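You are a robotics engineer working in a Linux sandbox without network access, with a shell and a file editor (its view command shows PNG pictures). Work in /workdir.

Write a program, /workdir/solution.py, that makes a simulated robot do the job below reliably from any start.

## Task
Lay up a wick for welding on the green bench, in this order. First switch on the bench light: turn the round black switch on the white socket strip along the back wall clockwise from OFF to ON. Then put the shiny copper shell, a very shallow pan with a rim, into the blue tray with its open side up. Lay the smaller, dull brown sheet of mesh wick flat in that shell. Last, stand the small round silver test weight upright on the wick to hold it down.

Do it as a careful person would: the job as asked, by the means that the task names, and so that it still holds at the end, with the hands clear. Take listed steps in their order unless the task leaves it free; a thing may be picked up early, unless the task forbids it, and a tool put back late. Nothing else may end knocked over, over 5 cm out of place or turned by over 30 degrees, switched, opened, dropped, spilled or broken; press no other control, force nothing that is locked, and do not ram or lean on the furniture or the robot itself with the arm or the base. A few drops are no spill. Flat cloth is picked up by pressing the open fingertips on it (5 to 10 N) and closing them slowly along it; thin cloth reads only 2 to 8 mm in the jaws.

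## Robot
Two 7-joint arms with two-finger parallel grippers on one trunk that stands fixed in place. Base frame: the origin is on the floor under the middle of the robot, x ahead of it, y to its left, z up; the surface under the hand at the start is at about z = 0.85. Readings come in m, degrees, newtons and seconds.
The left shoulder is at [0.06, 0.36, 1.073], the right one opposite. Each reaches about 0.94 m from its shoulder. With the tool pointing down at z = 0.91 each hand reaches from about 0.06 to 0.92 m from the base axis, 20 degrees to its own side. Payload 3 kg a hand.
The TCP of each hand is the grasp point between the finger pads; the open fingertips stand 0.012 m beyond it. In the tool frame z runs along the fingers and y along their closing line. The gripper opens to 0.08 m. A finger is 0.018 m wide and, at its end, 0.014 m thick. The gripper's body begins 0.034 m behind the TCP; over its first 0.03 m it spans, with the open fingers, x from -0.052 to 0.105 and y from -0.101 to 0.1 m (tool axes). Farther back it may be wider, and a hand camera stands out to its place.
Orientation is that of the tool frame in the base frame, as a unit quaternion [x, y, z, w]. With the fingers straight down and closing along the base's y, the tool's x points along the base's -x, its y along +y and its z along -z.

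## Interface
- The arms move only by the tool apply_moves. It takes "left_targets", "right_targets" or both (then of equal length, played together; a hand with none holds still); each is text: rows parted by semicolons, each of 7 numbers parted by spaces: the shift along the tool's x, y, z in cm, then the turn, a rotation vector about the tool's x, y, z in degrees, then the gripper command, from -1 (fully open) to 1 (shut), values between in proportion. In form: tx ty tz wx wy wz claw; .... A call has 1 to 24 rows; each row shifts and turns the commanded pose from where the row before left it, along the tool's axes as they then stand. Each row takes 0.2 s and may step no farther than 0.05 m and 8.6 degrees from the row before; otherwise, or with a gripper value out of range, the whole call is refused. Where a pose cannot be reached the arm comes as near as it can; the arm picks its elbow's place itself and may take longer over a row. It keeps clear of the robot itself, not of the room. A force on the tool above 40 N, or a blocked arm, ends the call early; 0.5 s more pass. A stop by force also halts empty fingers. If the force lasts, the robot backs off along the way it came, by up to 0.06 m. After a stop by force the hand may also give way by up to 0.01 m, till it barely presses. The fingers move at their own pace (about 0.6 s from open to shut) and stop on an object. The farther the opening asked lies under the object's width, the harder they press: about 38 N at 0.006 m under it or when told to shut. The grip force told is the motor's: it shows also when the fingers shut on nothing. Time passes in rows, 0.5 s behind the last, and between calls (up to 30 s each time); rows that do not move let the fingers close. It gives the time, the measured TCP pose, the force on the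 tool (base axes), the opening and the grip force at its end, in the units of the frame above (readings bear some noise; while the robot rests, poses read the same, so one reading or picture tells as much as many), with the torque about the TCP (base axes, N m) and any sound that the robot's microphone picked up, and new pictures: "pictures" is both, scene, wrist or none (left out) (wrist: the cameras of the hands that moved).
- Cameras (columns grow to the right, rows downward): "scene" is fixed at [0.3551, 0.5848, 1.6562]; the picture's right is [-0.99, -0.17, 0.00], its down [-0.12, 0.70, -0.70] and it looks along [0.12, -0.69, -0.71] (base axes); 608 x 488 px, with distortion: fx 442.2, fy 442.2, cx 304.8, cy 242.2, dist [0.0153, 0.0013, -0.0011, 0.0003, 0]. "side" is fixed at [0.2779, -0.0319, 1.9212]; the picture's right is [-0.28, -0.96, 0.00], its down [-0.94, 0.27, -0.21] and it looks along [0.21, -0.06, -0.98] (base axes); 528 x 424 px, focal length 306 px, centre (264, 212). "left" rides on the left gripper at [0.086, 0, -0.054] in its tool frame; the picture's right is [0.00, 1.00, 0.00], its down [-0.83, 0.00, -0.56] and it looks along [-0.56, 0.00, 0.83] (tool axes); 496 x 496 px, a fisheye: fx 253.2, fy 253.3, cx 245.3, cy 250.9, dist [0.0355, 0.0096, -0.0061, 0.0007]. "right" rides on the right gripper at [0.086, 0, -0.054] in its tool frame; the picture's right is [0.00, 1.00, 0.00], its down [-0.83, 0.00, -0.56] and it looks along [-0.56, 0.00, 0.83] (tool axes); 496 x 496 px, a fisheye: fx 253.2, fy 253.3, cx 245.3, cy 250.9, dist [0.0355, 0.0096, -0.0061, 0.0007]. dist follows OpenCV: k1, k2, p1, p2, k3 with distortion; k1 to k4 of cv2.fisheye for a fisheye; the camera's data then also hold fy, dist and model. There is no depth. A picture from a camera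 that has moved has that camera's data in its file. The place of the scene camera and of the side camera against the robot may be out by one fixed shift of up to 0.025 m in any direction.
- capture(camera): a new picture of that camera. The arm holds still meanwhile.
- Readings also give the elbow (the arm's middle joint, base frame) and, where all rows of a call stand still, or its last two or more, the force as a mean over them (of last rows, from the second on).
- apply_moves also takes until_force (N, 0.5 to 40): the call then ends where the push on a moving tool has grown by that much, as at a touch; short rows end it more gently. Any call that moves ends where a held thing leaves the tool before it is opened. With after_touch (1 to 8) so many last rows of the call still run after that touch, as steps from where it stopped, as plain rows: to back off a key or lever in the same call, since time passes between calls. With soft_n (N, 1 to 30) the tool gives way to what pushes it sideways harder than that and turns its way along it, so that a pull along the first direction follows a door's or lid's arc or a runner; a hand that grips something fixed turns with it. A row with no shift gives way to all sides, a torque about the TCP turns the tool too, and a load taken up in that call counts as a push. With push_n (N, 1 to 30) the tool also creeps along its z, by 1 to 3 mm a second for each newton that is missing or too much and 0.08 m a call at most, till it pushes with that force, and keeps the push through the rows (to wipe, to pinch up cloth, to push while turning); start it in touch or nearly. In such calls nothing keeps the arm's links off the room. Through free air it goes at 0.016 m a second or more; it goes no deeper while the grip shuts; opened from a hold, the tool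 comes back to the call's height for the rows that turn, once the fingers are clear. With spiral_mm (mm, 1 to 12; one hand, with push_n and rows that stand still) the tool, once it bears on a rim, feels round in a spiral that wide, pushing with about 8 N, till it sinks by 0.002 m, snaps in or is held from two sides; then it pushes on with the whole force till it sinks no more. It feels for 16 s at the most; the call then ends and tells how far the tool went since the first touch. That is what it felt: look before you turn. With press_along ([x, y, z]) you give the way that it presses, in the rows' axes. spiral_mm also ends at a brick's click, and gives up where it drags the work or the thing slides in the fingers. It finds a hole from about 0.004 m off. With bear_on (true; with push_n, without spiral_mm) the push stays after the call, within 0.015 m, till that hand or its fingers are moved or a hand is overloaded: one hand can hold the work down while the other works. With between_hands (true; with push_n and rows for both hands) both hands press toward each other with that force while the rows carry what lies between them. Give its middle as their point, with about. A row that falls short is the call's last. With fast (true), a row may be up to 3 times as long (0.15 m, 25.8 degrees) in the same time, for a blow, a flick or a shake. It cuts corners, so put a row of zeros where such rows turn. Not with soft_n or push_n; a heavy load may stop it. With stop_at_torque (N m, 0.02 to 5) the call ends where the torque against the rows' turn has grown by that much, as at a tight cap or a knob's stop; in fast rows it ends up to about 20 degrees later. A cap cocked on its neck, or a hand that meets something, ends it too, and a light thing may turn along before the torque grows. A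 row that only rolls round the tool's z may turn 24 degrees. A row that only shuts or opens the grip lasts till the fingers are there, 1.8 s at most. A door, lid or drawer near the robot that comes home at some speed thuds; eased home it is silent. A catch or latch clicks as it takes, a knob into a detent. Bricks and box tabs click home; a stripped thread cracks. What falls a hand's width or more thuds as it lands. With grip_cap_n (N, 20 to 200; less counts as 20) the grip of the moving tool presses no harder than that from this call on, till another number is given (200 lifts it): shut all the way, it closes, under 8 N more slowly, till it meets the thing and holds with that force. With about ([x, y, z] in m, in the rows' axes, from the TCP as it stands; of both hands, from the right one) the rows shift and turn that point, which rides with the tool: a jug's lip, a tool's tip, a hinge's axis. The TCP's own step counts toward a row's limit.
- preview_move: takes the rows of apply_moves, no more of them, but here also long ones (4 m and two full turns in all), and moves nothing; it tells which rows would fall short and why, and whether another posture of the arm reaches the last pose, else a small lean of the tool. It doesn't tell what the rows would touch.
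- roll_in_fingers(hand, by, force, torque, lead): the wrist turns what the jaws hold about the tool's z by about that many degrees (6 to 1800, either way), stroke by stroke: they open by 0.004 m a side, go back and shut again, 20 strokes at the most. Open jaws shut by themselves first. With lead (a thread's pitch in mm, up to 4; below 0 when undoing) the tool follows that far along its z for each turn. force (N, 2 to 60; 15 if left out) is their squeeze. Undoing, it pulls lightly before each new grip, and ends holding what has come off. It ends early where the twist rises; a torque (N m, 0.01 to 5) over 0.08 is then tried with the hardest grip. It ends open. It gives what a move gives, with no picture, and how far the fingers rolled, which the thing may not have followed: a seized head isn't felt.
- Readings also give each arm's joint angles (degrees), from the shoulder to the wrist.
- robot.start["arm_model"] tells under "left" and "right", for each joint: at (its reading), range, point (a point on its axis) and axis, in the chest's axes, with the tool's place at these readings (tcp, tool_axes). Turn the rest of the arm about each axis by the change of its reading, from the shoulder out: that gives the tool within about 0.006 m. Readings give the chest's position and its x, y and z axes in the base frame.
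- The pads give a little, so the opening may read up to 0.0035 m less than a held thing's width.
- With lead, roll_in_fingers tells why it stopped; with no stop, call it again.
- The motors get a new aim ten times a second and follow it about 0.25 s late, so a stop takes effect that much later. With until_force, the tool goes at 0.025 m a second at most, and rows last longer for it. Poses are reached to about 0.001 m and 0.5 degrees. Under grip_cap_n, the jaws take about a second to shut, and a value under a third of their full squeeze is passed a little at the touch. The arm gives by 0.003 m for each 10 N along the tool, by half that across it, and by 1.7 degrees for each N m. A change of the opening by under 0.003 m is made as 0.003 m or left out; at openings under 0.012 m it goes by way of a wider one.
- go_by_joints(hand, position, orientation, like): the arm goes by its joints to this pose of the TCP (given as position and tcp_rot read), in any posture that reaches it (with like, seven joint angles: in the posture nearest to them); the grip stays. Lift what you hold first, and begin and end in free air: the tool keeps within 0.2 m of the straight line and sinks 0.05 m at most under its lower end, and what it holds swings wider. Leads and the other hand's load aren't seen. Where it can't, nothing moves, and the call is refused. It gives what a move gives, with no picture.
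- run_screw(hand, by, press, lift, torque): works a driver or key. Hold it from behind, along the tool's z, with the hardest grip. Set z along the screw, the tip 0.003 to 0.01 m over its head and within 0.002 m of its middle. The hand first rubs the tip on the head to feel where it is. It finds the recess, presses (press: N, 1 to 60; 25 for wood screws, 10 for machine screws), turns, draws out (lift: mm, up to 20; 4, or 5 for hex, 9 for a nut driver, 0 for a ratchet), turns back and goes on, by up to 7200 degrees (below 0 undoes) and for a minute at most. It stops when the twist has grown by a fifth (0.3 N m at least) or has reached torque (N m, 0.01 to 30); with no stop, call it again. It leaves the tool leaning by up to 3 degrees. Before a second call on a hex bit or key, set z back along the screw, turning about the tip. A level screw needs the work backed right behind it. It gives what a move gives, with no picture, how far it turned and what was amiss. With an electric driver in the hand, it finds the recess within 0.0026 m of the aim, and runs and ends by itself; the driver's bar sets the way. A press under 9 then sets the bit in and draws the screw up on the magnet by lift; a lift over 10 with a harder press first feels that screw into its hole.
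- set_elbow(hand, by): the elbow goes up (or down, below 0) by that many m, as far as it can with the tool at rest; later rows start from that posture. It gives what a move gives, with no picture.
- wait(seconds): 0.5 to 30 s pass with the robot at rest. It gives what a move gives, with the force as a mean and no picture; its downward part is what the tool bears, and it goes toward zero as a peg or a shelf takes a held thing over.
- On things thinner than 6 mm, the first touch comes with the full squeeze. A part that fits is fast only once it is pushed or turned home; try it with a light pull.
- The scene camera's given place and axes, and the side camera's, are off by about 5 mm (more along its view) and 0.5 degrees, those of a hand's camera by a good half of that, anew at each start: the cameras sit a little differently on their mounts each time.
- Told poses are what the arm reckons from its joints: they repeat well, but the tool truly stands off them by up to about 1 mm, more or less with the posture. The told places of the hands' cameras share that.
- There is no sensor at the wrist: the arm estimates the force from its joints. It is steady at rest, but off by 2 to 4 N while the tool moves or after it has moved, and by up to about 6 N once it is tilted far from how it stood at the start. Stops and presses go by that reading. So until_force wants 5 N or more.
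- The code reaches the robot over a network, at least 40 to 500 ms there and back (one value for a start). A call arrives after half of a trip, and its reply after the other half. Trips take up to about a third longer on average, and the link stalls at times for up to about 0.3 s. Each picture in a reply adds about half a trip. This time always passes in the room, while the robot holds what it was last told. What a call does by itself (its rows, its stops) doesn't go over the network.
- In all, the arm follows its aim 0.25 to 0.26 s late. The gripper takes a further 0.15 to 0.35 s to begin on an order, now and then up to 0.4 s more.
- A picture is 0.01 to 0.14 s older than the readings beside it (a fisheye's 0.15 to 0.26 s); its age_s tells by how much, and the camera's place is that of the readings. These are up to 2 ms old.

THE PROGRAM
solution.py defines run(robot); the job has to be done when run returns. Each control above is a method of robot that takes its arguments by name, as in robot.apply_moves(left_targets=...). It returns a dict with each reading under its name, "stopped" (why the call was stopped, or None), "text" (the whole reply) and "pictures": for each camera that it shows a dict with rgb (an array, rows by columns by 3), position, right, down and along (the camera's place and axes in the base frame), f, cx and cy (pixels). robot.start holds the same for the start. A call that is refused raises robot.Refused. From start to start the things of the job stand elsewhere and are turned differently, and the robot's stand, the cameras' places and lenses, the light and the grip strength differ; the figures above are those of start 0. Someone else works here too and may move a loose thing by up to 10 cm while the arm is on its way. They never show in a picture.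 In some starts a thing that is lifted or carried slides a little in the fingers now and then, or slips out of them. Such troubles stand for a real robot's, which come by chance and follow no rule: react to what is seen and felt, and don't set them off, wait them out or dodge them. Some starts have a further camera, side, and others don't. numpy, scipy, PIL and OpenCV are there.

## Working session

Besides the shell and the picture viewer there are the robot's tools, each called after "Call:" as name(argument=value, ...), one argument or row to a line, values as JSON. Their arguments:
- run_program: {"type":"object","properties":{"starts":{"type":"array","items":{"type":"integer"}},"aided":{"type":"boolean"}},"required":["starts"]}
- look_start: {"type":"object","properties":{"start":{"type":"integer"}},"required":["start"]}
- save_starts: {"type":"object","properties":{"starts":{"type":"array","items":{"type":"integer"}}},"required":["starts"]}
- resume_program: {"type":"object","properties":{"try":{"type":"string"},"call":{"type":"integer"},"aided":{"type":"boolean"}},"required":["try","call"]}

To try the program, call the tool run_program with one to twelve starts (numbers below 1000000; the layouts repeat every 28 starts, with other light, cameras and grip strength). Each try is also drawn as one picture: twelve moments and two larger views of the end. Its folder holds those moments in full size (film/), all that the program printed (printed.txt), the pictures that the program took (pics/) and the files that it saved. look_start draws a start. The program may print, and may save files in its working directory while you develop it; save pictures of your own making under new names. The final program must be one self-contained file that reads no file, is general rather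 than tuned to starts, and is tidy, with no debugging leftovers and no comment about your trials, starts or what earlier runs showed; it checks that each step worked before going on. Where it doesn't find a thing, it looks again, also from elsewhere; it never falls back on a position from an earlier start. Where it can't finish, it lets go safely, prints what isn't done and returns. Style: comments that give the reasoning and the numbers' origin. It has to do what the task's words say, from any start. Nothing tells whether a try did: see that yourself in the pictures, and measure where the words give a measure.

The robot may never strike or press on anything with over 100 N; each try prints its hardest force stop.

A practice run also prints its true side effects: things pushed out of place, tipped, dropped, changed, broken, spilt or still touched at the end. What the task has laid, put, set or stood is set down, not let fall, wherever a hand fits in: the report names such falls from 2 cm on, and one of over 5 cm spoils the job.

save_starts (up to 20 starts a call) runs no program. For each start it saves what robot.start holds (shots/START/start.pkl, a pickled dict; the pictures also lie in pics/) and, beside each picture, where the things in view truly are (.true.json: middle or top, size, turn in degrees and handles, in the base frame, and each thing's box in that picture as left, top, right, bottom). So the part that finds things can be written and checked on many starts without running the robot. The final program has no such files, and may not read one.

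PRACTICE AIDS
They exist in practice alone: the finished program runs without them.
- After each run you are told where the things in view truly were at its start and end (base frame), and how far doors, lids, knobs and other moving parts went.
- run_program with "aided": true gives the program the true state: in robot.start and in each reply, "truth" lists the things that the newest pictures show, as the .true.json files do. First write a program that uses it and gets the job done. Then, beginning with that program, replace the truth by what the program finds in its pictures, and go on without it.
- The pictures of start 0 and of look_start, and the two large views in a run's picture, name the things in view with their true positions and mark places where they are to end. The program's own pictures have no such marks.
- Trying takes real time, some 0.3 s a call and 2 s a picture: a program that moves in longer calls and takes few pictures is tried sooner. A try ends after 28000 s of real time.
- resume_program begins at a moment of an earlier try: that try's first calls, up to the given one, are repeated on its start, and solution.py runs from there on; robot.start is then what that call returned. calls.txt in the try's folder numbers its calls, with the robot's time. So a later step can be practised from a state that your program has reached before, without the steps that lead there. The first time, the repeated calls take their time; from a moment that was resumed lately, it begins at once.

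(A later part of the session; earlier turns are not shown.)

Call:
run_program(
  starts=[16807,16821,16824,16825,16826,16827,16800,16801,16802,16803,16804,16805],
)

```text
start 16807: the program ran to its end; ended at 256 s after 141 calls; force stops 0; side effects: none; picture: runs/058_start16807/film.png
truly, at the start (base frame, m): wick bench light switch middle [0.979, -0.07, 1.05], turned to 0.0 degrees (shut 0.0, open 90.0); clean shell middle [0.337, -0.393, 0.852], turned -81.0 degrees; wick tray top [0.544, 0.139, 0.854], turned -148.0 degrees; mesh wick middle [0.432, -0.089, 0.851], turned 0.0 degrees; test weight middle [0.507, -0.038, 0.872], turned -17.0 degrees; spot welder ram middle [0.685, -0.5, 1.049], slid to -0.0 (shut 0.0, open 0.04); spot welder lever middle [0.723, -0.551, 1.172], turned to -0.0 degrees (shut 0.0, open 75.0); spot welder power switch middle [0.598, -0.27, 0.91], turned to 0.0 degrees (shut 0.0, open 90.0); wick tray middle [0.544, 0.139, 0.864], turned -148.0 degrees
truly, at the end (base frame, m): wick bench light switch middle [0.979, -0.07, 1.05], turned to 90.0 degrees (shut 0.0, open 90.0); clean shell middle [0.552, 0.13, 0.856], turned -57.0 degrees; wick tray top [0.544, 0.139, 0.854], turned -148.0 degrees; mesh wick middle [0.552, 0.131, 0.858], turned -57.0 degrees; test weight middle [0.553, 0.13, 0.881], turned -14.0 degrees; wick tray middle [0.544, 0.139, 0.864], turned -148.0 degrees; spot welder ram middle [0.685, -0.5, 1.049], slid to -0.0 (shut 0.0, open 0.04); spot welder lever middle [0.723, -0.551, 1.172], turned to -0.0 degrees (shut 0.0, open 75.0); spot welder power switch middle [0.598, -0.27, 0.91], turned to 0.0 degrees (shut 0.0, open 90.0); hand brush middle [0.34, -0.861, 0.889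], turned 90.0 degrees
truly, parts that move: wick bench light switch turns from 0 (shut) to 90 (open) degrees: 0 at the start, 0 to 90 on the way, 90 at the end; spot welder ram slides from 0 (shut) to 40 (open) mm: -0 at the start, -0 to -0 on the way, -0 at the end; spot welder lever turns from 0 (shut) to 75 (open) degrees: -0 at the start, -0 to -0 on the way, -0 at the end; spot welder power switch turns from 0 (shut) to 90 (open) degrees: 0 at the start, 0 to 0 on the way, 0 at the end; wick bench shells drawer slides from 0 (shut) to 384 (open) mm: 0 at the start, 0 to 0 on the way, 0 at the end; wick bench powder drawer slides from 0 (shut) to 384 (open) mm: 0 at the start, 0 to 0 on the way, 0 at the end
With the shell: the fingertips didn't reach the ground beside the shell
With the wick: the wick slipped out of the fingers
Done: the light switched on, the shell in the tray, the wick in the shell, the weight upright on the wick

start 16821: the program ran to its end; ended at 243 s after 121 calls; force stops 0; side effects: none; picture: runs/058_start16821/film.png
truly, at the start (base frame, m): wick bench light switch middle [0.979, -0.07, 1.05], turned to 0.0 degrees (shut 0.0, open 90.0); clean shell middle [0.517, -0.286, 0.852], turned -127.0 degrees; wick tray top [0.481, -0.06, 0.854], turned 83.0 degrees; mesh wick middle [0.313, -0.05, 0.851], turned -61.0 degrees; test weight middle [0.324, 0.075, 0.872], turned 168.0 degrees; spot welder ram middle [0.685, -0.5, 1.049], slid to -0.0 (shut 0.0, open 0.04); spot welder power switch middle [0.598, -0.27, 0.91], turned to 0.0 degrees (shut 0.0, open 90.0); spot welder lever middle [0.723, -0.551, 1.172], turned to -0.0 degrees (shut 0.0, open 75.0); mesh roll middle [0.81, 0.07, 1.6], turned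 -91.0 degrees; wick tray middle [0.481, -0.06, 0.864], turned 83.0 degrees
truly, at the end (base frame, m): wick bench light switch middle [0.979, -0.07, 1.05], turned to 90.0 degrees (shut 0.0, open 90.0); clean shell middle [0.482, -0.061, 0.856], turned 172.0 degrees; wick tray top [0.481, -0.06, 0.854], turned 83.0 degrees; mesh wick middle [0.482, -0.062, 0.858], turned -8.0 degrees; test weight middle [0.483, -0.061, 0.881], turned 160.0 degrees; wick tray middle [0.481, -0.06, 0.864], turned 83.0 degrees; spot welder power switch middle [0.598, -0.27, 0.91], turned to 0.0 degrees (shut 0.0, open 90.0); contact thermometer middle [0.425, 0.714, 0.862], turned 70.0 degrees
truly, parts that move: wick bench light switch turns from 0 (shut) to 90 (open) degrees: 0 at the start, 0 to 90 on the way, 90 at the end; spot welder ram slides from 0 (shut) to 40 (open) mm: -0 at the start, -0 to -0 on the way, -0 at the end; spot welder power switch turns from 0 (shut) to 90 (open) degrees: 0 at the start, 0 to 0 on the way, 0 at the end; spot welder lever turns from 0 (shut) to 75 (open) degrees: -0 at the start, -0 to -0 on the way, -0 at the end; wick bench shells drawer slides from 0 (shut) to 384 (open) mm: 0 at the start, 0 to 0 on the way, 0 at the end
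With the shell: the shell isn't where it was seen
With the shell: the shell isn't where it was seen
Done: the light switched on, the shell in the tray, the wick in the shell, the weight upright on the wick

start 16824: the program ran to its end; ended at 194 s after 106 calls; force stops 0; side effects: none; picture: runs/058_start16824/film.png
truly, at the start (base frame, m): wick bench light switch middle [0.929, -0.02, 1.05], turned to 0.0 degrees (shut 0.0, open 90.0); clean shell middle [0.444, -0.19, 0.852], turned 107.0 degrees; wick tray top [0.509, 0.147, 0.854], turned 92.0 degrees; mesh wick middle [0.301, 0.012, 0.851], turned -58.0 degrees; test weight middle [0.277, 0.156, 0.872], turned 105.0 degrees; spot welder ram middle [0.635, -0.45, 1.049], slid to -0.0 (shut 0.0, open 0.04); spot welder lever middle [0.674, -0.501, 1.172], turned to -0.0 degrees (shut 0.0, open 75.0); spot welder power switch middle [0.548, -0.22, 0.91], turned to 0.0 degrees (shut 0.0, open 90.0); wick tray middle [0.509, 0.147, 0.864], turned 92.0 degrees
truly, at the end (base frame, m): wick bench light switch middle [0.929, -0.02, 1.05], turned to 90.0 degrees (shut 0.0, open 90.0); clean shell middle [0.51, 0.148, 0.856], turned -178.0 degrees; wick tray top [0.509, 0.147, 0.854], turned 92.0 degrees; mesh wick middle [0.51, 0.147, 0.858], turned 2.0 degrees; test weight middle [0.511, 0.147, 0.881], turned 107.0 degrees; wick tray middle [0.509, 0.147, 0.864], turned 92.0 degrees; contact thermometer middle [0.375, 0.764, 0.862], turned 70.0 degrees
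truly, parts that move: wick bench light switch turns from 0 (shut) to 90 (open) degrees: 0 at the start, 0 to 90 on the way, 90 at the end; spot welder ram slides from 0 (shut) to 40 (open) mm: -0 at the start, -0 to -0 on the way, -0 at the end; spot welder lever turns from 0 (shut) to 75 (open) degrees: -0 at the start, -0 to -0 on the way, -0 at the end; spot welder power switch turns from 0 (shut) to 90 (open) degrees: 0 at the start, 0 to 0 on the way, 0 at the end; wick bench shells drawer slides from 0 (shut) to 384 (open) mm: 0 at the start, 0 to 0 on the way, 0 at the end
With the shell: the shell isn't where it was seen
Done: the light switched on, the shell in the tray, the wick in the shell, the weight upright on the wick

start 16825: the program ran to its end; ended at 187 s after 93 calls; force stops 0; side effects: none; picture: runs/058_start16825/film.png
truly, at the start (base frame, m): wick bench light switch middle [0.929, 0.03, 1.05], turned to 0.0 degrees (shut 0.0, open 90.0); clean shell middle [0.416, -0.172, 0.852], turned 177.0 degrees; wick tray top [0.384, 0.094, 0.854], turned 18.0 degrees; mesh wick middle [0.264, 0.271, 0.851], turned -42.0 degrees; test weight middle [0.469, 0.293, 0.872], turned -76.0 degrees; spot welder power switch middle [0.548, -0.17, 0.91], turned to 0.0 degrees (shut 0.0, open 90.0); spot welder ram middle [0.635, -0.4, 1.049], slid to -0.0 (shut 0.0, open 0.04); spot welder lever middle [0.673, -0.451, 1.172], turned to -0.0 degrees (shut 0.0, open 75.0); wick tray middle [0.384, 0.094, 0.864], turned 18.0 degrees
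truly, at the end (base frame, m): wick bench light switch middle [0.929, 0.03, 1.05], turned to 90.0 degrees (shut 0.0, open 90.0); clean shell middle [0.384, 0.094, 0.856], turned -161.0 degrees; wick tray top [0.384, 0.094, 0.854], turned 18.0 degrees; mesh wick middle [0.384, 0.095, 0.858], turned 19.0 degrees; test weight middle [0.385, 0.094, 0.881], turned -73.0 degrees; wick tray middle [0.384, 0.094, 0.864], turned 18.0 degrees; spot welder power switch middle [0.548, -0.17, 0.91], turned to 0.0 degrees (shut 0.0, open 90.0); hand brush middle [0.29, -0.761, 0.889], turned 90.0 degrees; spot welder lever middle [0.673, -0.451, 1.172], turned to -0.0 degrees (shut 0.0, open 75.0); spot welder ram middle [0.635, -0.4, 1.049], slid to -0.0 (shut 0.0, open 0.04); powder spoon middle [0.39, -0.68, 0.857], turned -10.0 degrees; powder cup middle [0.43, -0.77, 0.888], turned 90.0 degrees
truly, parts that move: wick bench light switch turns from 0 (shut) to 90 (open) degrees: 0 at the start, 0 to 90 on the way, 90 at the end; spot welder power switch turns from 0 (shut) to 90 (open) degrees: 0 at the start, 0 to 0 on the way, 0 at the end; spot welder ram slides from 0 (shut) to 40 (open) mm: -0 at the start, -0 to -0 on the way, -0 at the end; spot welder lever turns from 0 (shut) to 75 (open) degrees: -0 at the start, -0 to -0 on the way, -0 at the end
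Done: the light switched on, the shell in the tray, the wick in the shell, the weight upright on the wick

start 16826: the program ran to its end; ended at 217 s after 112 calls; force stops 0; side effects: none; picture: runs/058_start16826/film.png
truly, at the start (base frame, m): wick bench light switch middle [0.929, 0.03, 1.05], turned to 0.0 degrees (shut 0.0, open 90.0); clean shell middle [0.33, -0.317, 0.852], turned 74.0 degrees; wick tray top [0.472, -0.136, 0.854], turned -86.0 degrees; mesh wick middle [0.274, -0.016, 0.851], turned -61.0 degrees; test weight middle [0.382, 0.239, 0.872], turned 97.0 degrees; spot welder lever middle [0.674, -0.451, 1.172], turned to -0.0 degrees (shut 0.0, open 75.0); spot welder ram middle [0.635, -0.4, 1.049], slid to -0.0 (shut 0.0, open 0.04); spot welder power switch middle [0.548, -0.17, 0.91], turned to 0.0 degrees (shut 0.0, open 90.0)
truly, at the end (base frame, m): wick bench light switch middle [0.929, 0.03, 1.05], turned to 90.0 degrees (shut 0.0, open 90.0); clean shell middle [0.458, -0.116, 0.856], turned -176.0 degrees; wick tray top [0.472, -0.136, 0.854], turned -86.0 degrees; mesh wick middle [0.456, -0.116, 0.858], turned 4.0 degrees; test weight middle [0.458, -0.117, 0.881], turned 55.0 degrees; spot welder power switch middle [0.548, -0.17, 0.91], turned to 0.0 degrees (shut 0.0, open 90.0); wick tray middle [0.472, -0.136, 0.864], turned -86.0 degrees; spot welder ram middle [0.635, -0.4, 1.049], slid to -0.0 (shut 0.0, open 0.04); hand brush middle [0.29, -0.761, 0.889], turned 90.0 degrees; spot welder lever middle [0.674, -0.451, 1.172], turned to -0.0 degrees (shut 0.0, open 75.0); powder spoon middle [0.39, -0.68, 0.857], turned -10.0 degrees; powder cup middle [0.43, -0.77, 0.888], turned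 90.0 degrees
truly, parts that move: wick bench light switch turns from 0 (shut) to 90 (open) degrees: 0 at the start, 0 to 90 on the way, 90 at the end; spot welder lever turns from 0 (shut) to 75 (open) degrees: -0 at the start, -0 to -0 on the way, -0 at the end; spot welder ram slides from 0 (shut) to 40 (open) mm: -0 at the start, -0 to -0 on the way, -0 at the end; spot welder power switch turns from 0 (shut) to 90 (open) degrees: 0 at the start, 0 to 0 on the way, 0 at the end; wick bench shells drawer slides from 0 (shut) to 384 (open) mm: 0 at the start, 0 to 0 on the way, 0 at the end
With the weight: the weight slipped out of the fingers
Done: the light switched on, the shell in the tray, the wick in the shell, the weight upright on the wick

start 16827: the program ran to its end; ended at 398 s after 210 calls; force stops 0; side effects: none; picture: runs/058_start16827/film.png
truly, at the start (base frame, m): wick bench light switch middle [0.929, -0.07, 1.05], turned to 0.0 degrees (shut 0.0, open 90.0); clean shell middle [0.45, -0.178, 0.852], turned 164.0 degrees; wick tray top [0.507, 0.16, 0.854], turned 158.0 degrees; mesh wick middle [0.302, -0.112, 0.851], turned 46.0 degrees; test weight middle [0.338, 0.105, 0.872], turned -3.0 degrees; spot welder ram middle [0.635, -0.5, 1.049], slid to -0.0 (shut 0.0, open 0.04); spot welder lever middle [0.673, -0.551, 1.172], turned to -0.0 degrees (shut 0.0, open 75.0); spot welder power switch middle [0.548, -0.27, 0.91], turned to 0.0 degrees (shut 0.0, open 90.0); wick tray middle [0.507, 0.16, 0.864], turned 158.0 degrees
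truly, at the end (base frame, m): wick bench light switch middle [0.929, -0.07, 1.05], turned to 90.0 degrees (shut 0.0, open 90.0); clean shell middle [0.505, 0.162, 0.856], turned 158.0 degrees; wick tray top [0.507, 0.16, 0.854], turned 158.0 degrees; mesh wick middle [0.503, 0.163, 0.858], turned -22.0 degrees; test weight middle [0.505, 0.161, 0.881], turned -9.0 degrees; wick tray middle [0.507, 0.16, 0.864], turned 158.0 degrees; spot welder lever middle [0.673, -0.551, 1.172], turned to -0.0 degrees (shut 0.0, open 75.0); spot welder ram middle [0.635, -0.5, 1.049], slid to -0.0 (shut 0.0, open 0.04); hand brush middle [0.29, -0.861, 0.889], turned 90.0 degrees
truly, parts that move: wick bench light switch turns from 0 (shut) to 90 (open) degrees: 0 at the start, 0 to 90 on the way, 90 at the end; spot welder ram slides from 0 (shut) to 40 (open) mm: -0 at the start, -0 to -0 on the way, -0 at the end; spot welder lever turns from 0 (shut) to 75 (open) degrees: -0 at the start, -0 to -0 on the way, -0 at the end; spot welder power switch turns from 0 (shut) to 90 (open) degrees: 0 at the start, 0 to 0 on the way, 0 at the end; wick bench shells drawer slides from 0 (shut) to 384 (open) mm: 0 at the start, 0 to 0 on the way, 0 at the end
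With the shell: the shell slipped out of the fingers
With the shell: the shell slipped out of the fingers
With the shell: the shell slipped out of the fingers
With the wick: the wick slipped out of the fingers
With the wick: the wick slipped out of the fingers
Done: the light switched on, the shell in the tray, the wick in the shell, the weight upright on the wick

start 16800: the program ran to its end; ended at 353 s after 173 calls; force stops 0; side effects: none; picture: runs/058_start16800/film.png
truly, at the start (base frame, m): wick bench light switch middle [0.929, -0.02, 1.05], turned to 0.0 degrees (shut 0.0, open 90.0); clean shell middle [0.401, -0.214, 0.852], turned 152.0 degrees; wick tray top [0.47, 0.019, 0.854], turned -115.0 degrees; mesh wick middle [0.272, 0.112, 0.851], turned 158.0 degrees; test weight middle [0.303, 0.026, 0.872], turned -126.0 degrees; spot welder lever middle [0.673, -0.501, 1.172], turned to -0.0 degrees (shut 0.0, open 75.0); spot welder ram middle [0.635, -0.45, 1.049], slid to -0.0 (shut 0.0, open 0.04); wick tray middle [0.47, 0.019, 0.864], turned -115.0 degrees; spot welder power switch middle [0.548, -0.22, 0.91], turned to 0.0 degrees (shut 0.0, open 90.0); powder can middle [0.764, -0.199, 1.574], turned -88.0 degrees
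truly, at the end (base frame, m): wick bench light switch middle [0.929, -0.02, 1.05], turned to 90.0 degrees (shut 0.0, open 90.0); clean shell middle [0.471, 0.02, 0.856], turned 154.0 degrees; wick tray top [0.471, 0.021, 0.854], turned -115.0 degrees; mesh wick middle [0.471, 0.019, 0.858], turned 154.0 degrees; test weight middle [0.472, 0.018, 0.881], turned -164.0 degrees; wick tray middle [0.471, 0.021, 0.864], turned -115.0 degrees; spot welder power switch middle [0.548, -0.22, 0.91], turned to 0.0 degrees (shut 0.0, open 90.0); spot welder lever middle [0.673, -0.501, 1.172], turned to -0.0 degrees (shut 0.0, open 75.0); spot welder ram middle [0.635, -0.45, 1.049], slid to -0.0 (shut 0.0, open 0.04); hand brush middle [0.29, -0.811, 0.889], turned 90.0 degrees; powder spoon middle [0.39, -0.73, 0.857], turned -10.0 degrees
truly, parts that move: wick bench light switch turns from 0 (shut) to 90 (open) degrees: 0 at the start, 0 to 90 on the way, 90 at the end; spot welder lever turns from 0 (shut) to 75 (open) degrees: -0 at the start, -0 to -0 on the way, -0 at the end; spot welder ram slides from 0 (shut) to 40 (open) mm: -0 at the start, -0 to -0 on the way, -0 at the end; spot welder power switch turns from 0 (shut) to 90 (open) degrees: 0 at the start, 0 to 0 on the way, 0 at the end; wick bench shells drawer slides from 0 (shut) to 384 (open) mm: 0 at the start, 0 to 0 on the way, 0 at the end
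With the shell: the shell slipped out of the fingers
With the weight: the weight slipped out of the fingers
Done: the light switched on, the shell in the tray, the wick in the shell, the weight upright on the wick

start 16801: the program ran to its end; ended at 198 s after 103 calls; force stops 0; side effects: none; picture: runs/058_start16801/film.png
truly, at the start (base frame, m): wick bench light switch middle [0.929, -0.02, 1.05], turned to 0.0 degrees (shut 0.0, open 90.0); clean shell middle [0.302, -0.047, 0.852], turned -10.0 degrees; wick tray top [0.457, -0.005, 0.854], turned 95.0 degrees; mesh wick middle [0.315, -0.151, 0.851], turned -41.0 degrees; test weight middle [0.257, 0.145, 0.872], turned -120.0 degrees; spot welder lever middle [0.674, -0.501, 1.172], turned to -0.0 degrees (shut 0.0, open 75.0); spot welder ram middle [0.635, -0.45, 1.049], slid to -0.0 (shut 0.0, open 0.04); spot welder power switch middle [0.548, -0.22, 0.91], turned to 0.0 degrees (shut 0.0, open 90.0); mesh roll middle [0.76, -0.091, 1.6], turned -87.0 degrees; wick tray middle [0.457, -0.005, 0.864], turned 95.0 degrees
truly, at the end (base frame, m): wick bench light switch middle [0.929, -0.02, 1.05], turned to 90.0 degrees (shut 0.0, open 90.0); clean shell middle [0.458, -0.004, 0.856], turned 5.0 degrees; wick tray top [0.457, -0.005, 0.854], turned 95.0 degrees; mesh wick middle [0.458, -0.004, 0.858], turned 4.0 degrees; test weight middle [0.458, -0.003, 0.881], turned -115.0 degrees; wick tray middle [0.457, -0.005, 0.864], turned 95.0 degrees; spot welder power switch middle [0.548, -0.22, 0.91], turned to 0.0 degrees (shut 0.0, open 90.0); contact thermometer middle [0.375, 0.764, 0.862], turned 70.0 degrees
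truly, parts that move: wick bench light switch turns from 0 (shut) to 90 (open) degrees: 0 at the start, 0 to 90 on the way, 90 at the end; spot welder lever turns from 0 (shut) to 75 (open) degrees: -0 at the start, -0 to -0 on the way, -0 at the end; spot welder ram slides from 0 (shut) to 40 (open) mm: -0 at the start, -0 to -0 on the way, -0 at the end; spot welder power switch turns from 0 (shut) to 90 (open) degrees: 0 at the start, 0 to 0 on the way, 0 at the end; wick bench shells drawer slides from 0 (shut) to 384 (open) mm: 0 at the start, 0 to 0 on the way, 0 at the end
Done: the light switched on, the shell in the tray, the wick in the shell, the weight upright on the wick

start 16802: the program ran to its end; ended at 210 s after 95 calls; force stops 0; side effects: none; picture: runs/058_start16802/film.png
truly, at the start (base frame, m): wick bench light switch middle [0.929, 0.03, 1.05], turned to 0.0 degrees (shut 0.0, open 90.0); clean shell middle [0.4, -0.141, 0.852], turned -108.0 degrees; wick tray top [0.496, 0.205, 0.854], turned 44.0 degrees; mesh wick middle [0.436, -0.006, 0.851], turned -177.0 degrees; test weight middle [0.291, 0.099, 0.872], turned 86.0 degrees; spot welder lever middle [0.673, -0.451, 1.172], turned to -0.0 degrees (shut 0.0, open 75.0); spot welder ram middle [0.635, -0.4, 1.049], slid to -0.0 (shut 0.0, open 0.04); spot welder power switch middle [0.548, -0.17, 0.91], turned to 0.0 degrees (shut 0.0, open 90.0); wick tray middle [0.496, 0.205, 0.864], turned 44.0 degrees; powder can middle [0.765, -0.269, 1.574], turned -92.0 degrees; powder can middle [0.764, -0.149, 1.574], turned -88.0 degrees; mesh roll middle [0.76, 0.17, 1.6], turned -91.0 degrees
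truly, at the end (base frame, m): wick bench light switch middle [0.929, 0.03, 1.05], turned to 90.0 degrees (shut 0.0, open 90.0); clean shell middle [0.496, 0.206, 0.856], turned -46.0 degrees; wick tray top [0.497, 0.206, 0.854], turned 44.0 degrees; mesh wick middle [0.495, 0.205, 0.858], turned 134.0 degrees; test weight middle [0.495, 0.206, 0.881], turned 85.0 degrees; wick tray middle [0.497, 0.206, 0.864], turned 44.0 degrees; contact thermometer middle [0.375, 0.814, 0.862], turned 70.0 degrees; spot welder power switch middle [0.548, -0.17, 0.91], turned to 0.0 degrees (shut 0.0, open 90.0)
truly, parts that move: wick bench light switch turns from 0 (shut) to 90 (open) degrees: 0 at the start, 0 to 90 on the way, 90 at the end; spot welder lever turns from 0 (shut) to 75 (open) degrees: -0 at the start, -0 to -0 on the way, -0 at the end; spot welder ram slides from 0 (shut) to 40 (open) mm: -0 at the start, -0 to -0 on the way, -0 at the end; spot welder power switch turns from 0 (shut) to 90 (open) degrees: 0 at the start, 0 to 0 on the way, 0 at the end; wick bench powder drawer slides from 0 (shut) to 384 (open) mm: 0 at the start, 0 to 0 on the way, 0 at the end
Done: the light switched on, the shell in the tray, the wick in the shell, the weight upright on the wick

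start 16803: the program ran to its end; ended at 216 s after 124 calls; force stops 0; side effects: none; picture: runs/058_start16803/film.png
truly, at the start (base frame, m): wick bench light switch middle [0.929, 0.03, 1.05], turned to 0.0 degrees (shut 0.0, open 90.0); clean shell middle [0.272, -0.128, 0.852], turned -73.0 degrees; wick tray top [0.505, 0.053, 0.854], turned -169.0 degrees; mesh wick middle [0.398, 0.278, 0.851], turned -86.0 degrees; test weight middle [0.266, 0.095, 0.872], turned -140.0 degrees; spot welder power switch middle [0.548, -0.17, 0.91], turned to 0.0 degrees (shut 0.0, open 90.0); spot welder ram middle [0.635, -0.4, 1.049], slid to -0.0 (shut 0.0, open 0.04); spot welder lever middle [0.673, -0.451, 1.172], turned to -0.0 degrees (shut 0.0, open 75.0); wick tray middle [0.505, 0.053, 0.864], turned -169.0 degrees
truly, at the end (base frame, m): wick bench light switch middle [0.929, 0.03, 1.05], turned to 90.0 degrees (shut 0.0, open 90.0); clean shell middle [0.484, 0.061, 0.856], turned -79.0 degrees; wick tray top [0.505, 0.053, 0.854], turned -169.0 degrees; mesh wick middle [0.399, 0.278, 0.847], turned -86.0 degrees; test weight middle [0.266, 0.095, 0.872], turned -140.0 degrees; spot welder ram middle [0.635, -0.4, 1.049], slid to -0.0 (shut 0.0, open 0.04); spot welder lever middle [0.673, -0.451, 1.172], turned to -0.0 degrees (shut 0.0, open 75.0); spot welder power switch middle [0.548, -0.17, 0.91], turned to 0.0 degrees (shut 0.0, open 90.0); wick tray middle [0.505, 0.053, 0.864], turned -169.0 degrees
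truly, parts that move: wick bench light switch turns from 0 (shut) to 90 (open) degrees: 0 at the start, 0 to 90 on the way, 90 at the end; spot welder power switch turns from 0 (shut) to 90 (open) degrees: 0 at the start, 0 to 0 on the way, 0 at the end; spot welder ram slides from 0 (shut) to 40 (open) mm: -0 at the start, -0 to -0 on the way, -0 at the end; spot welder lever turns from 0 (shut) to 75 (open) degrees: -0 at the start, -0 to -0 on the way, -0 at the end; wick bench shells drawer slides from 0 (shut) to 384 (open) mm: 0 at the start, 0 to 0 on the way, 0 at the end
With the shell: the shell slipped out of the fingers
With the wick: the wick slipped out of the fingers
Giving up: not found: wick
Not done: the wick in the shell, the weight upright on the wick

start 16804: the program ran to its end; ended at 249 s after 120 calls; force stops 0; side effects: none; picture: runs/058_start16804/film.png
truly, at the start (base frame, m): wick bench light switch middle [0.929, 0.03, 1.05], turned to 0.0 degrees (shut 0.0, open 90.0); clean shell middle [0.427, -0.253, 0.852], turned 72.0 degrees; wick tray top [0.501, 0.073, 0.854], turned -65.0 degrees; mesh wick middle [0.28, 0.131, 0.851], turned -72.0 degrees; test weight middle [0.473, 0.249, 0.872], turned 20.0 degrees; spot welder ram middle [0.635, -0.4, 1.049], slid to -0.0 (shut 0.0, open 0.04); spot welder power switch middle [0.548, -0.17, 0.91], turned to 0.0 degrees (shut 0.0, open 90.0); spot welder lever middle [0.673, -0.451, 1.172], turned to -0.0 degrees (shut 0.0, open 75.0); wick tray middle [0.501, 0.073, 0.864], turned -65.0 degrees; mesh roll middle [0.76, 0.17, 1.6], turned -91.0 degrees
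truly, at the end (base frame, m): wick bench light switch middle [0.929, 0.03, 1.05], turned to 90.0 degrees (shut 0.0, open 90.0); clean shell middle [0.502, 0.073, 0.856], turned 25.0 degrees; wick tray top [0.501, 0.073, 0.854], turned -65.0 degrees; mesh wick middle [0.503, 0.073, 0.858], turned -155.0 degrees; test weight middle [0.503, 0.071, 0.881], turned -25.0 degrees; wick tray middle [0.501, 0.073, 0.864], turned -65.0 degrees; spot welder power switch middle [0.548, -0.17, 0.91], turned to 0.0 degrees (shut 0.0, open 90.0); hand brush middle [0.29, -0.761, 0.889], turned 90.0 degrees; spot welder lever middle [0.673, -0.451, 1.172], turned to -0.0 degrees (shut 0.0, open 75.0); spot welder ram middle [0.635, -0.4, 1.049], slid to -0.0 (shut 0.0, open 0.04); powder spoon middle [0.39, -0.68, 0.857], turned -10.0 degrees; powder cup middle [0.43, -0.77, 0.888], turned 90.0 degrees
truly, parts that move: wick bench light switch turns from 0 (shut) to 90 (open) degrees: 0 at the start, 0 to 90 on the way, 90 at the end; spot welder ram slides from 0 (shut) to 40 (open) mm: -0 at the start, -0 to -0 on the way, -0 at the end; spot welder power switch turns from 0 (shut) to 90 (open) degrees: 0 at the start, 0 to 0 on the way, 0 at the end; spot welder lever turns from 0 (shut) to 75 (open) degrees: -0 at the start, -0 to -0 on the way, -0 at the end; wick bench shells drawer slides from 0 (shut) to 384 (open) mm: 0 at the start, 0 to 0 on the way, 0 at the end
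With the wick: the wick slipped out of the fingers
With the weight: the weight slipped out of the fingers
Done: the light switched on, the shell in the tray, the wick in the shell, the weight upright on the wick

start 16805: the program ran to its end; ended at 418 s after 241 calls; force stops 0; side effects: none; picture: runs/058_start16805/film.png
truly, at the start (base frame, m): wick bench light switch middle [0.929, -0.02, 1.05], turned to 0.0 degrees (shut 0.0, open 90.0); clean shell middle [0.316, -0.227, 0.852], turned -1.0 degrees; wick tray top [0.502, 0.122, 0.854], turned -108.0 degrees; mesh wick middle [0.351, 0.144, 0.851], turned -178.0 degrees; test weight middle [0.324, 0.22, 0.872], turned -94.0 degrees; spot welder lever middle [0.674, -0.501, 1.172], turned to -0.0 degrees (shut 0.0, open 75.0); spot welder ram middle [0.635, -0.45, 1.049], slid to -0.0 (shut 0.0, open 0.04); spot welder power switch middle [0.548, -0.22, 0.91], turned to 0.0 degrees (shut 0.0, open 90.0); powder can middle [0.764, -0.199, 1.574], turned -88.0 degrees; powder can middle [0.765, -0.319, 1.574], turned -92.0 degrees; mesh roll middle [0.76, -0.091, 1.6], turned -87.0 degrees; wick tray middle [0.502, 0.122, 0.864], turned -108.0 degrees; mesh roll middle [0.76, 0.016, 1.6], turned -90.0 degrees; powder can middle [0.764, -0.435, 1.574], turned -87.0 degrees
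truly, at the end (base frame, m): wick bench light switch middle [0.929, -0.02, 1.05], turned to 90.0 degrees (shut 0.0, open 90.0); clean shell middle [0.475, 0.093, 0.856], turned -19.0 degrees; wick tray top [0.503, 0.122, 0.854], turned -108.0 degrees; mesh wick middle [0.474, 0.092, 0.858], turned 160.0 degrees; test weight middle [0.475, 0.094, 0.881], turned -99.0 degrees; wick tray middle [0.503, 0.122, 0.864], turned -108.0 degrees; contact thermometer middle [0.375, 0.764, 0.862], turned 70.0 degrees; spot welder power switch middle [0.548, -0.22, 0.91], turned to 0.0 degrees (shut 0.0, open 90.0)
truly, parts that move: wick bench light switch turns from 0 (shut) to 90 (open) degrees: 0 at the start, 0 to 90 on the way, 90 at the end; spot welder lever turns from 0 (shut) to 75 (open) degrees: -0 at the start, -0 to -0 on the way, -0 at the end; spot welder ram slides from 0 (shut) to 40 (open) mm: -0 at the start, -0 to -0 on the way, -0 at the end; spot welder power switch turns from 0 (shut) to 90 (open) degrees: 0 at the start, 0 to 0 on the way, 0 at the end; wick bench shells drawer slides from 0 (shut) to 384 (open) mm: 0 at the start, 0 to 0 on the way, 0 at the end; wick bench powder drawer slides from 0 (shut) to 384 (open) mm: 0 at the start, 0 to 0 on the way, 0 at the end
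With the shell: the shell slipped out of the fingers
With the shell: the shell slipped out of the fingers
With the shell: the shell slipped out of the fingers
With the shell: the shell slipped out of the fingers
With the shell: the shell slipped out of the fingers
With the shell: the shell isn't under the fingertips
With the wick: the wick slipped out of the fingers
Done: the light switched on, the shell in the tray, the wick in the shell, the weight upright on the wick
```

```bash
cd /workdir && ls runs/058_start16803 runs/058_start16803/film | head -40; cut -c1-230 runs/058_start16803/calls.txt | sed -n 60,100p
```

```text
runs/058_start16803:
calls.txt
film
film.png
pics
printed.txt
solution.py

runs/058_start16803/film:
00_0s.png
01_16s.png
02_32s.png
03_51s.png
04_69s.png
05_87s.png
06_100s.png
07_120s.png
08_136s.png
09_164s.png
10_186s.png
11_216s.png
60 110.6 s apply_moves
61 113.2 s apply_moves
62 114.0 s apply_moves
63 114.9 s apply_moves
64 117.7 s apply_moves
65 118.5 s apply_moves
66 120.1 s apply_moves
67 123.3 s apply_moves
68 124.0 s apply_moves
69 128.3 s apply_moves
70 129.5 s apply_moves
71 131.1 s apply_moves
72 132.0 s apply_moves
73 133.4 s apply_moves
74 134.2 s apply_moves
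75 136.3 s apply_moves
76 137.1 s apply_moves
77 138.1 s apply_moves
78 139.3 s apply_moves
79 140.1 s apply_moves
80 142.0 s apply_moves
81 143.0 s apply_moves
82 145.8 s apply_moves
83 146.6 s apply_moves
84 147.7 s apply_moves
85 150.6 s apply_moves
86 151.3 s apply_moves
87 153.3 s apply_moves
88 154.2 s apply_moves
89 155.3 s apply_moves
90 156.9 s apply_moves
91 157.7 s apply_moves
92 159.7 s apply_moves
93 160.4 s go_by_joints
94 162.2 s go_by_joints
95 164.2 s apply_moves
96 164.9 s apply_moves
97 166.8 s apply_moves
98 167.5 s apply_moves
99 169.5 s apply_moves
100 170.3 s go_by_joints
```

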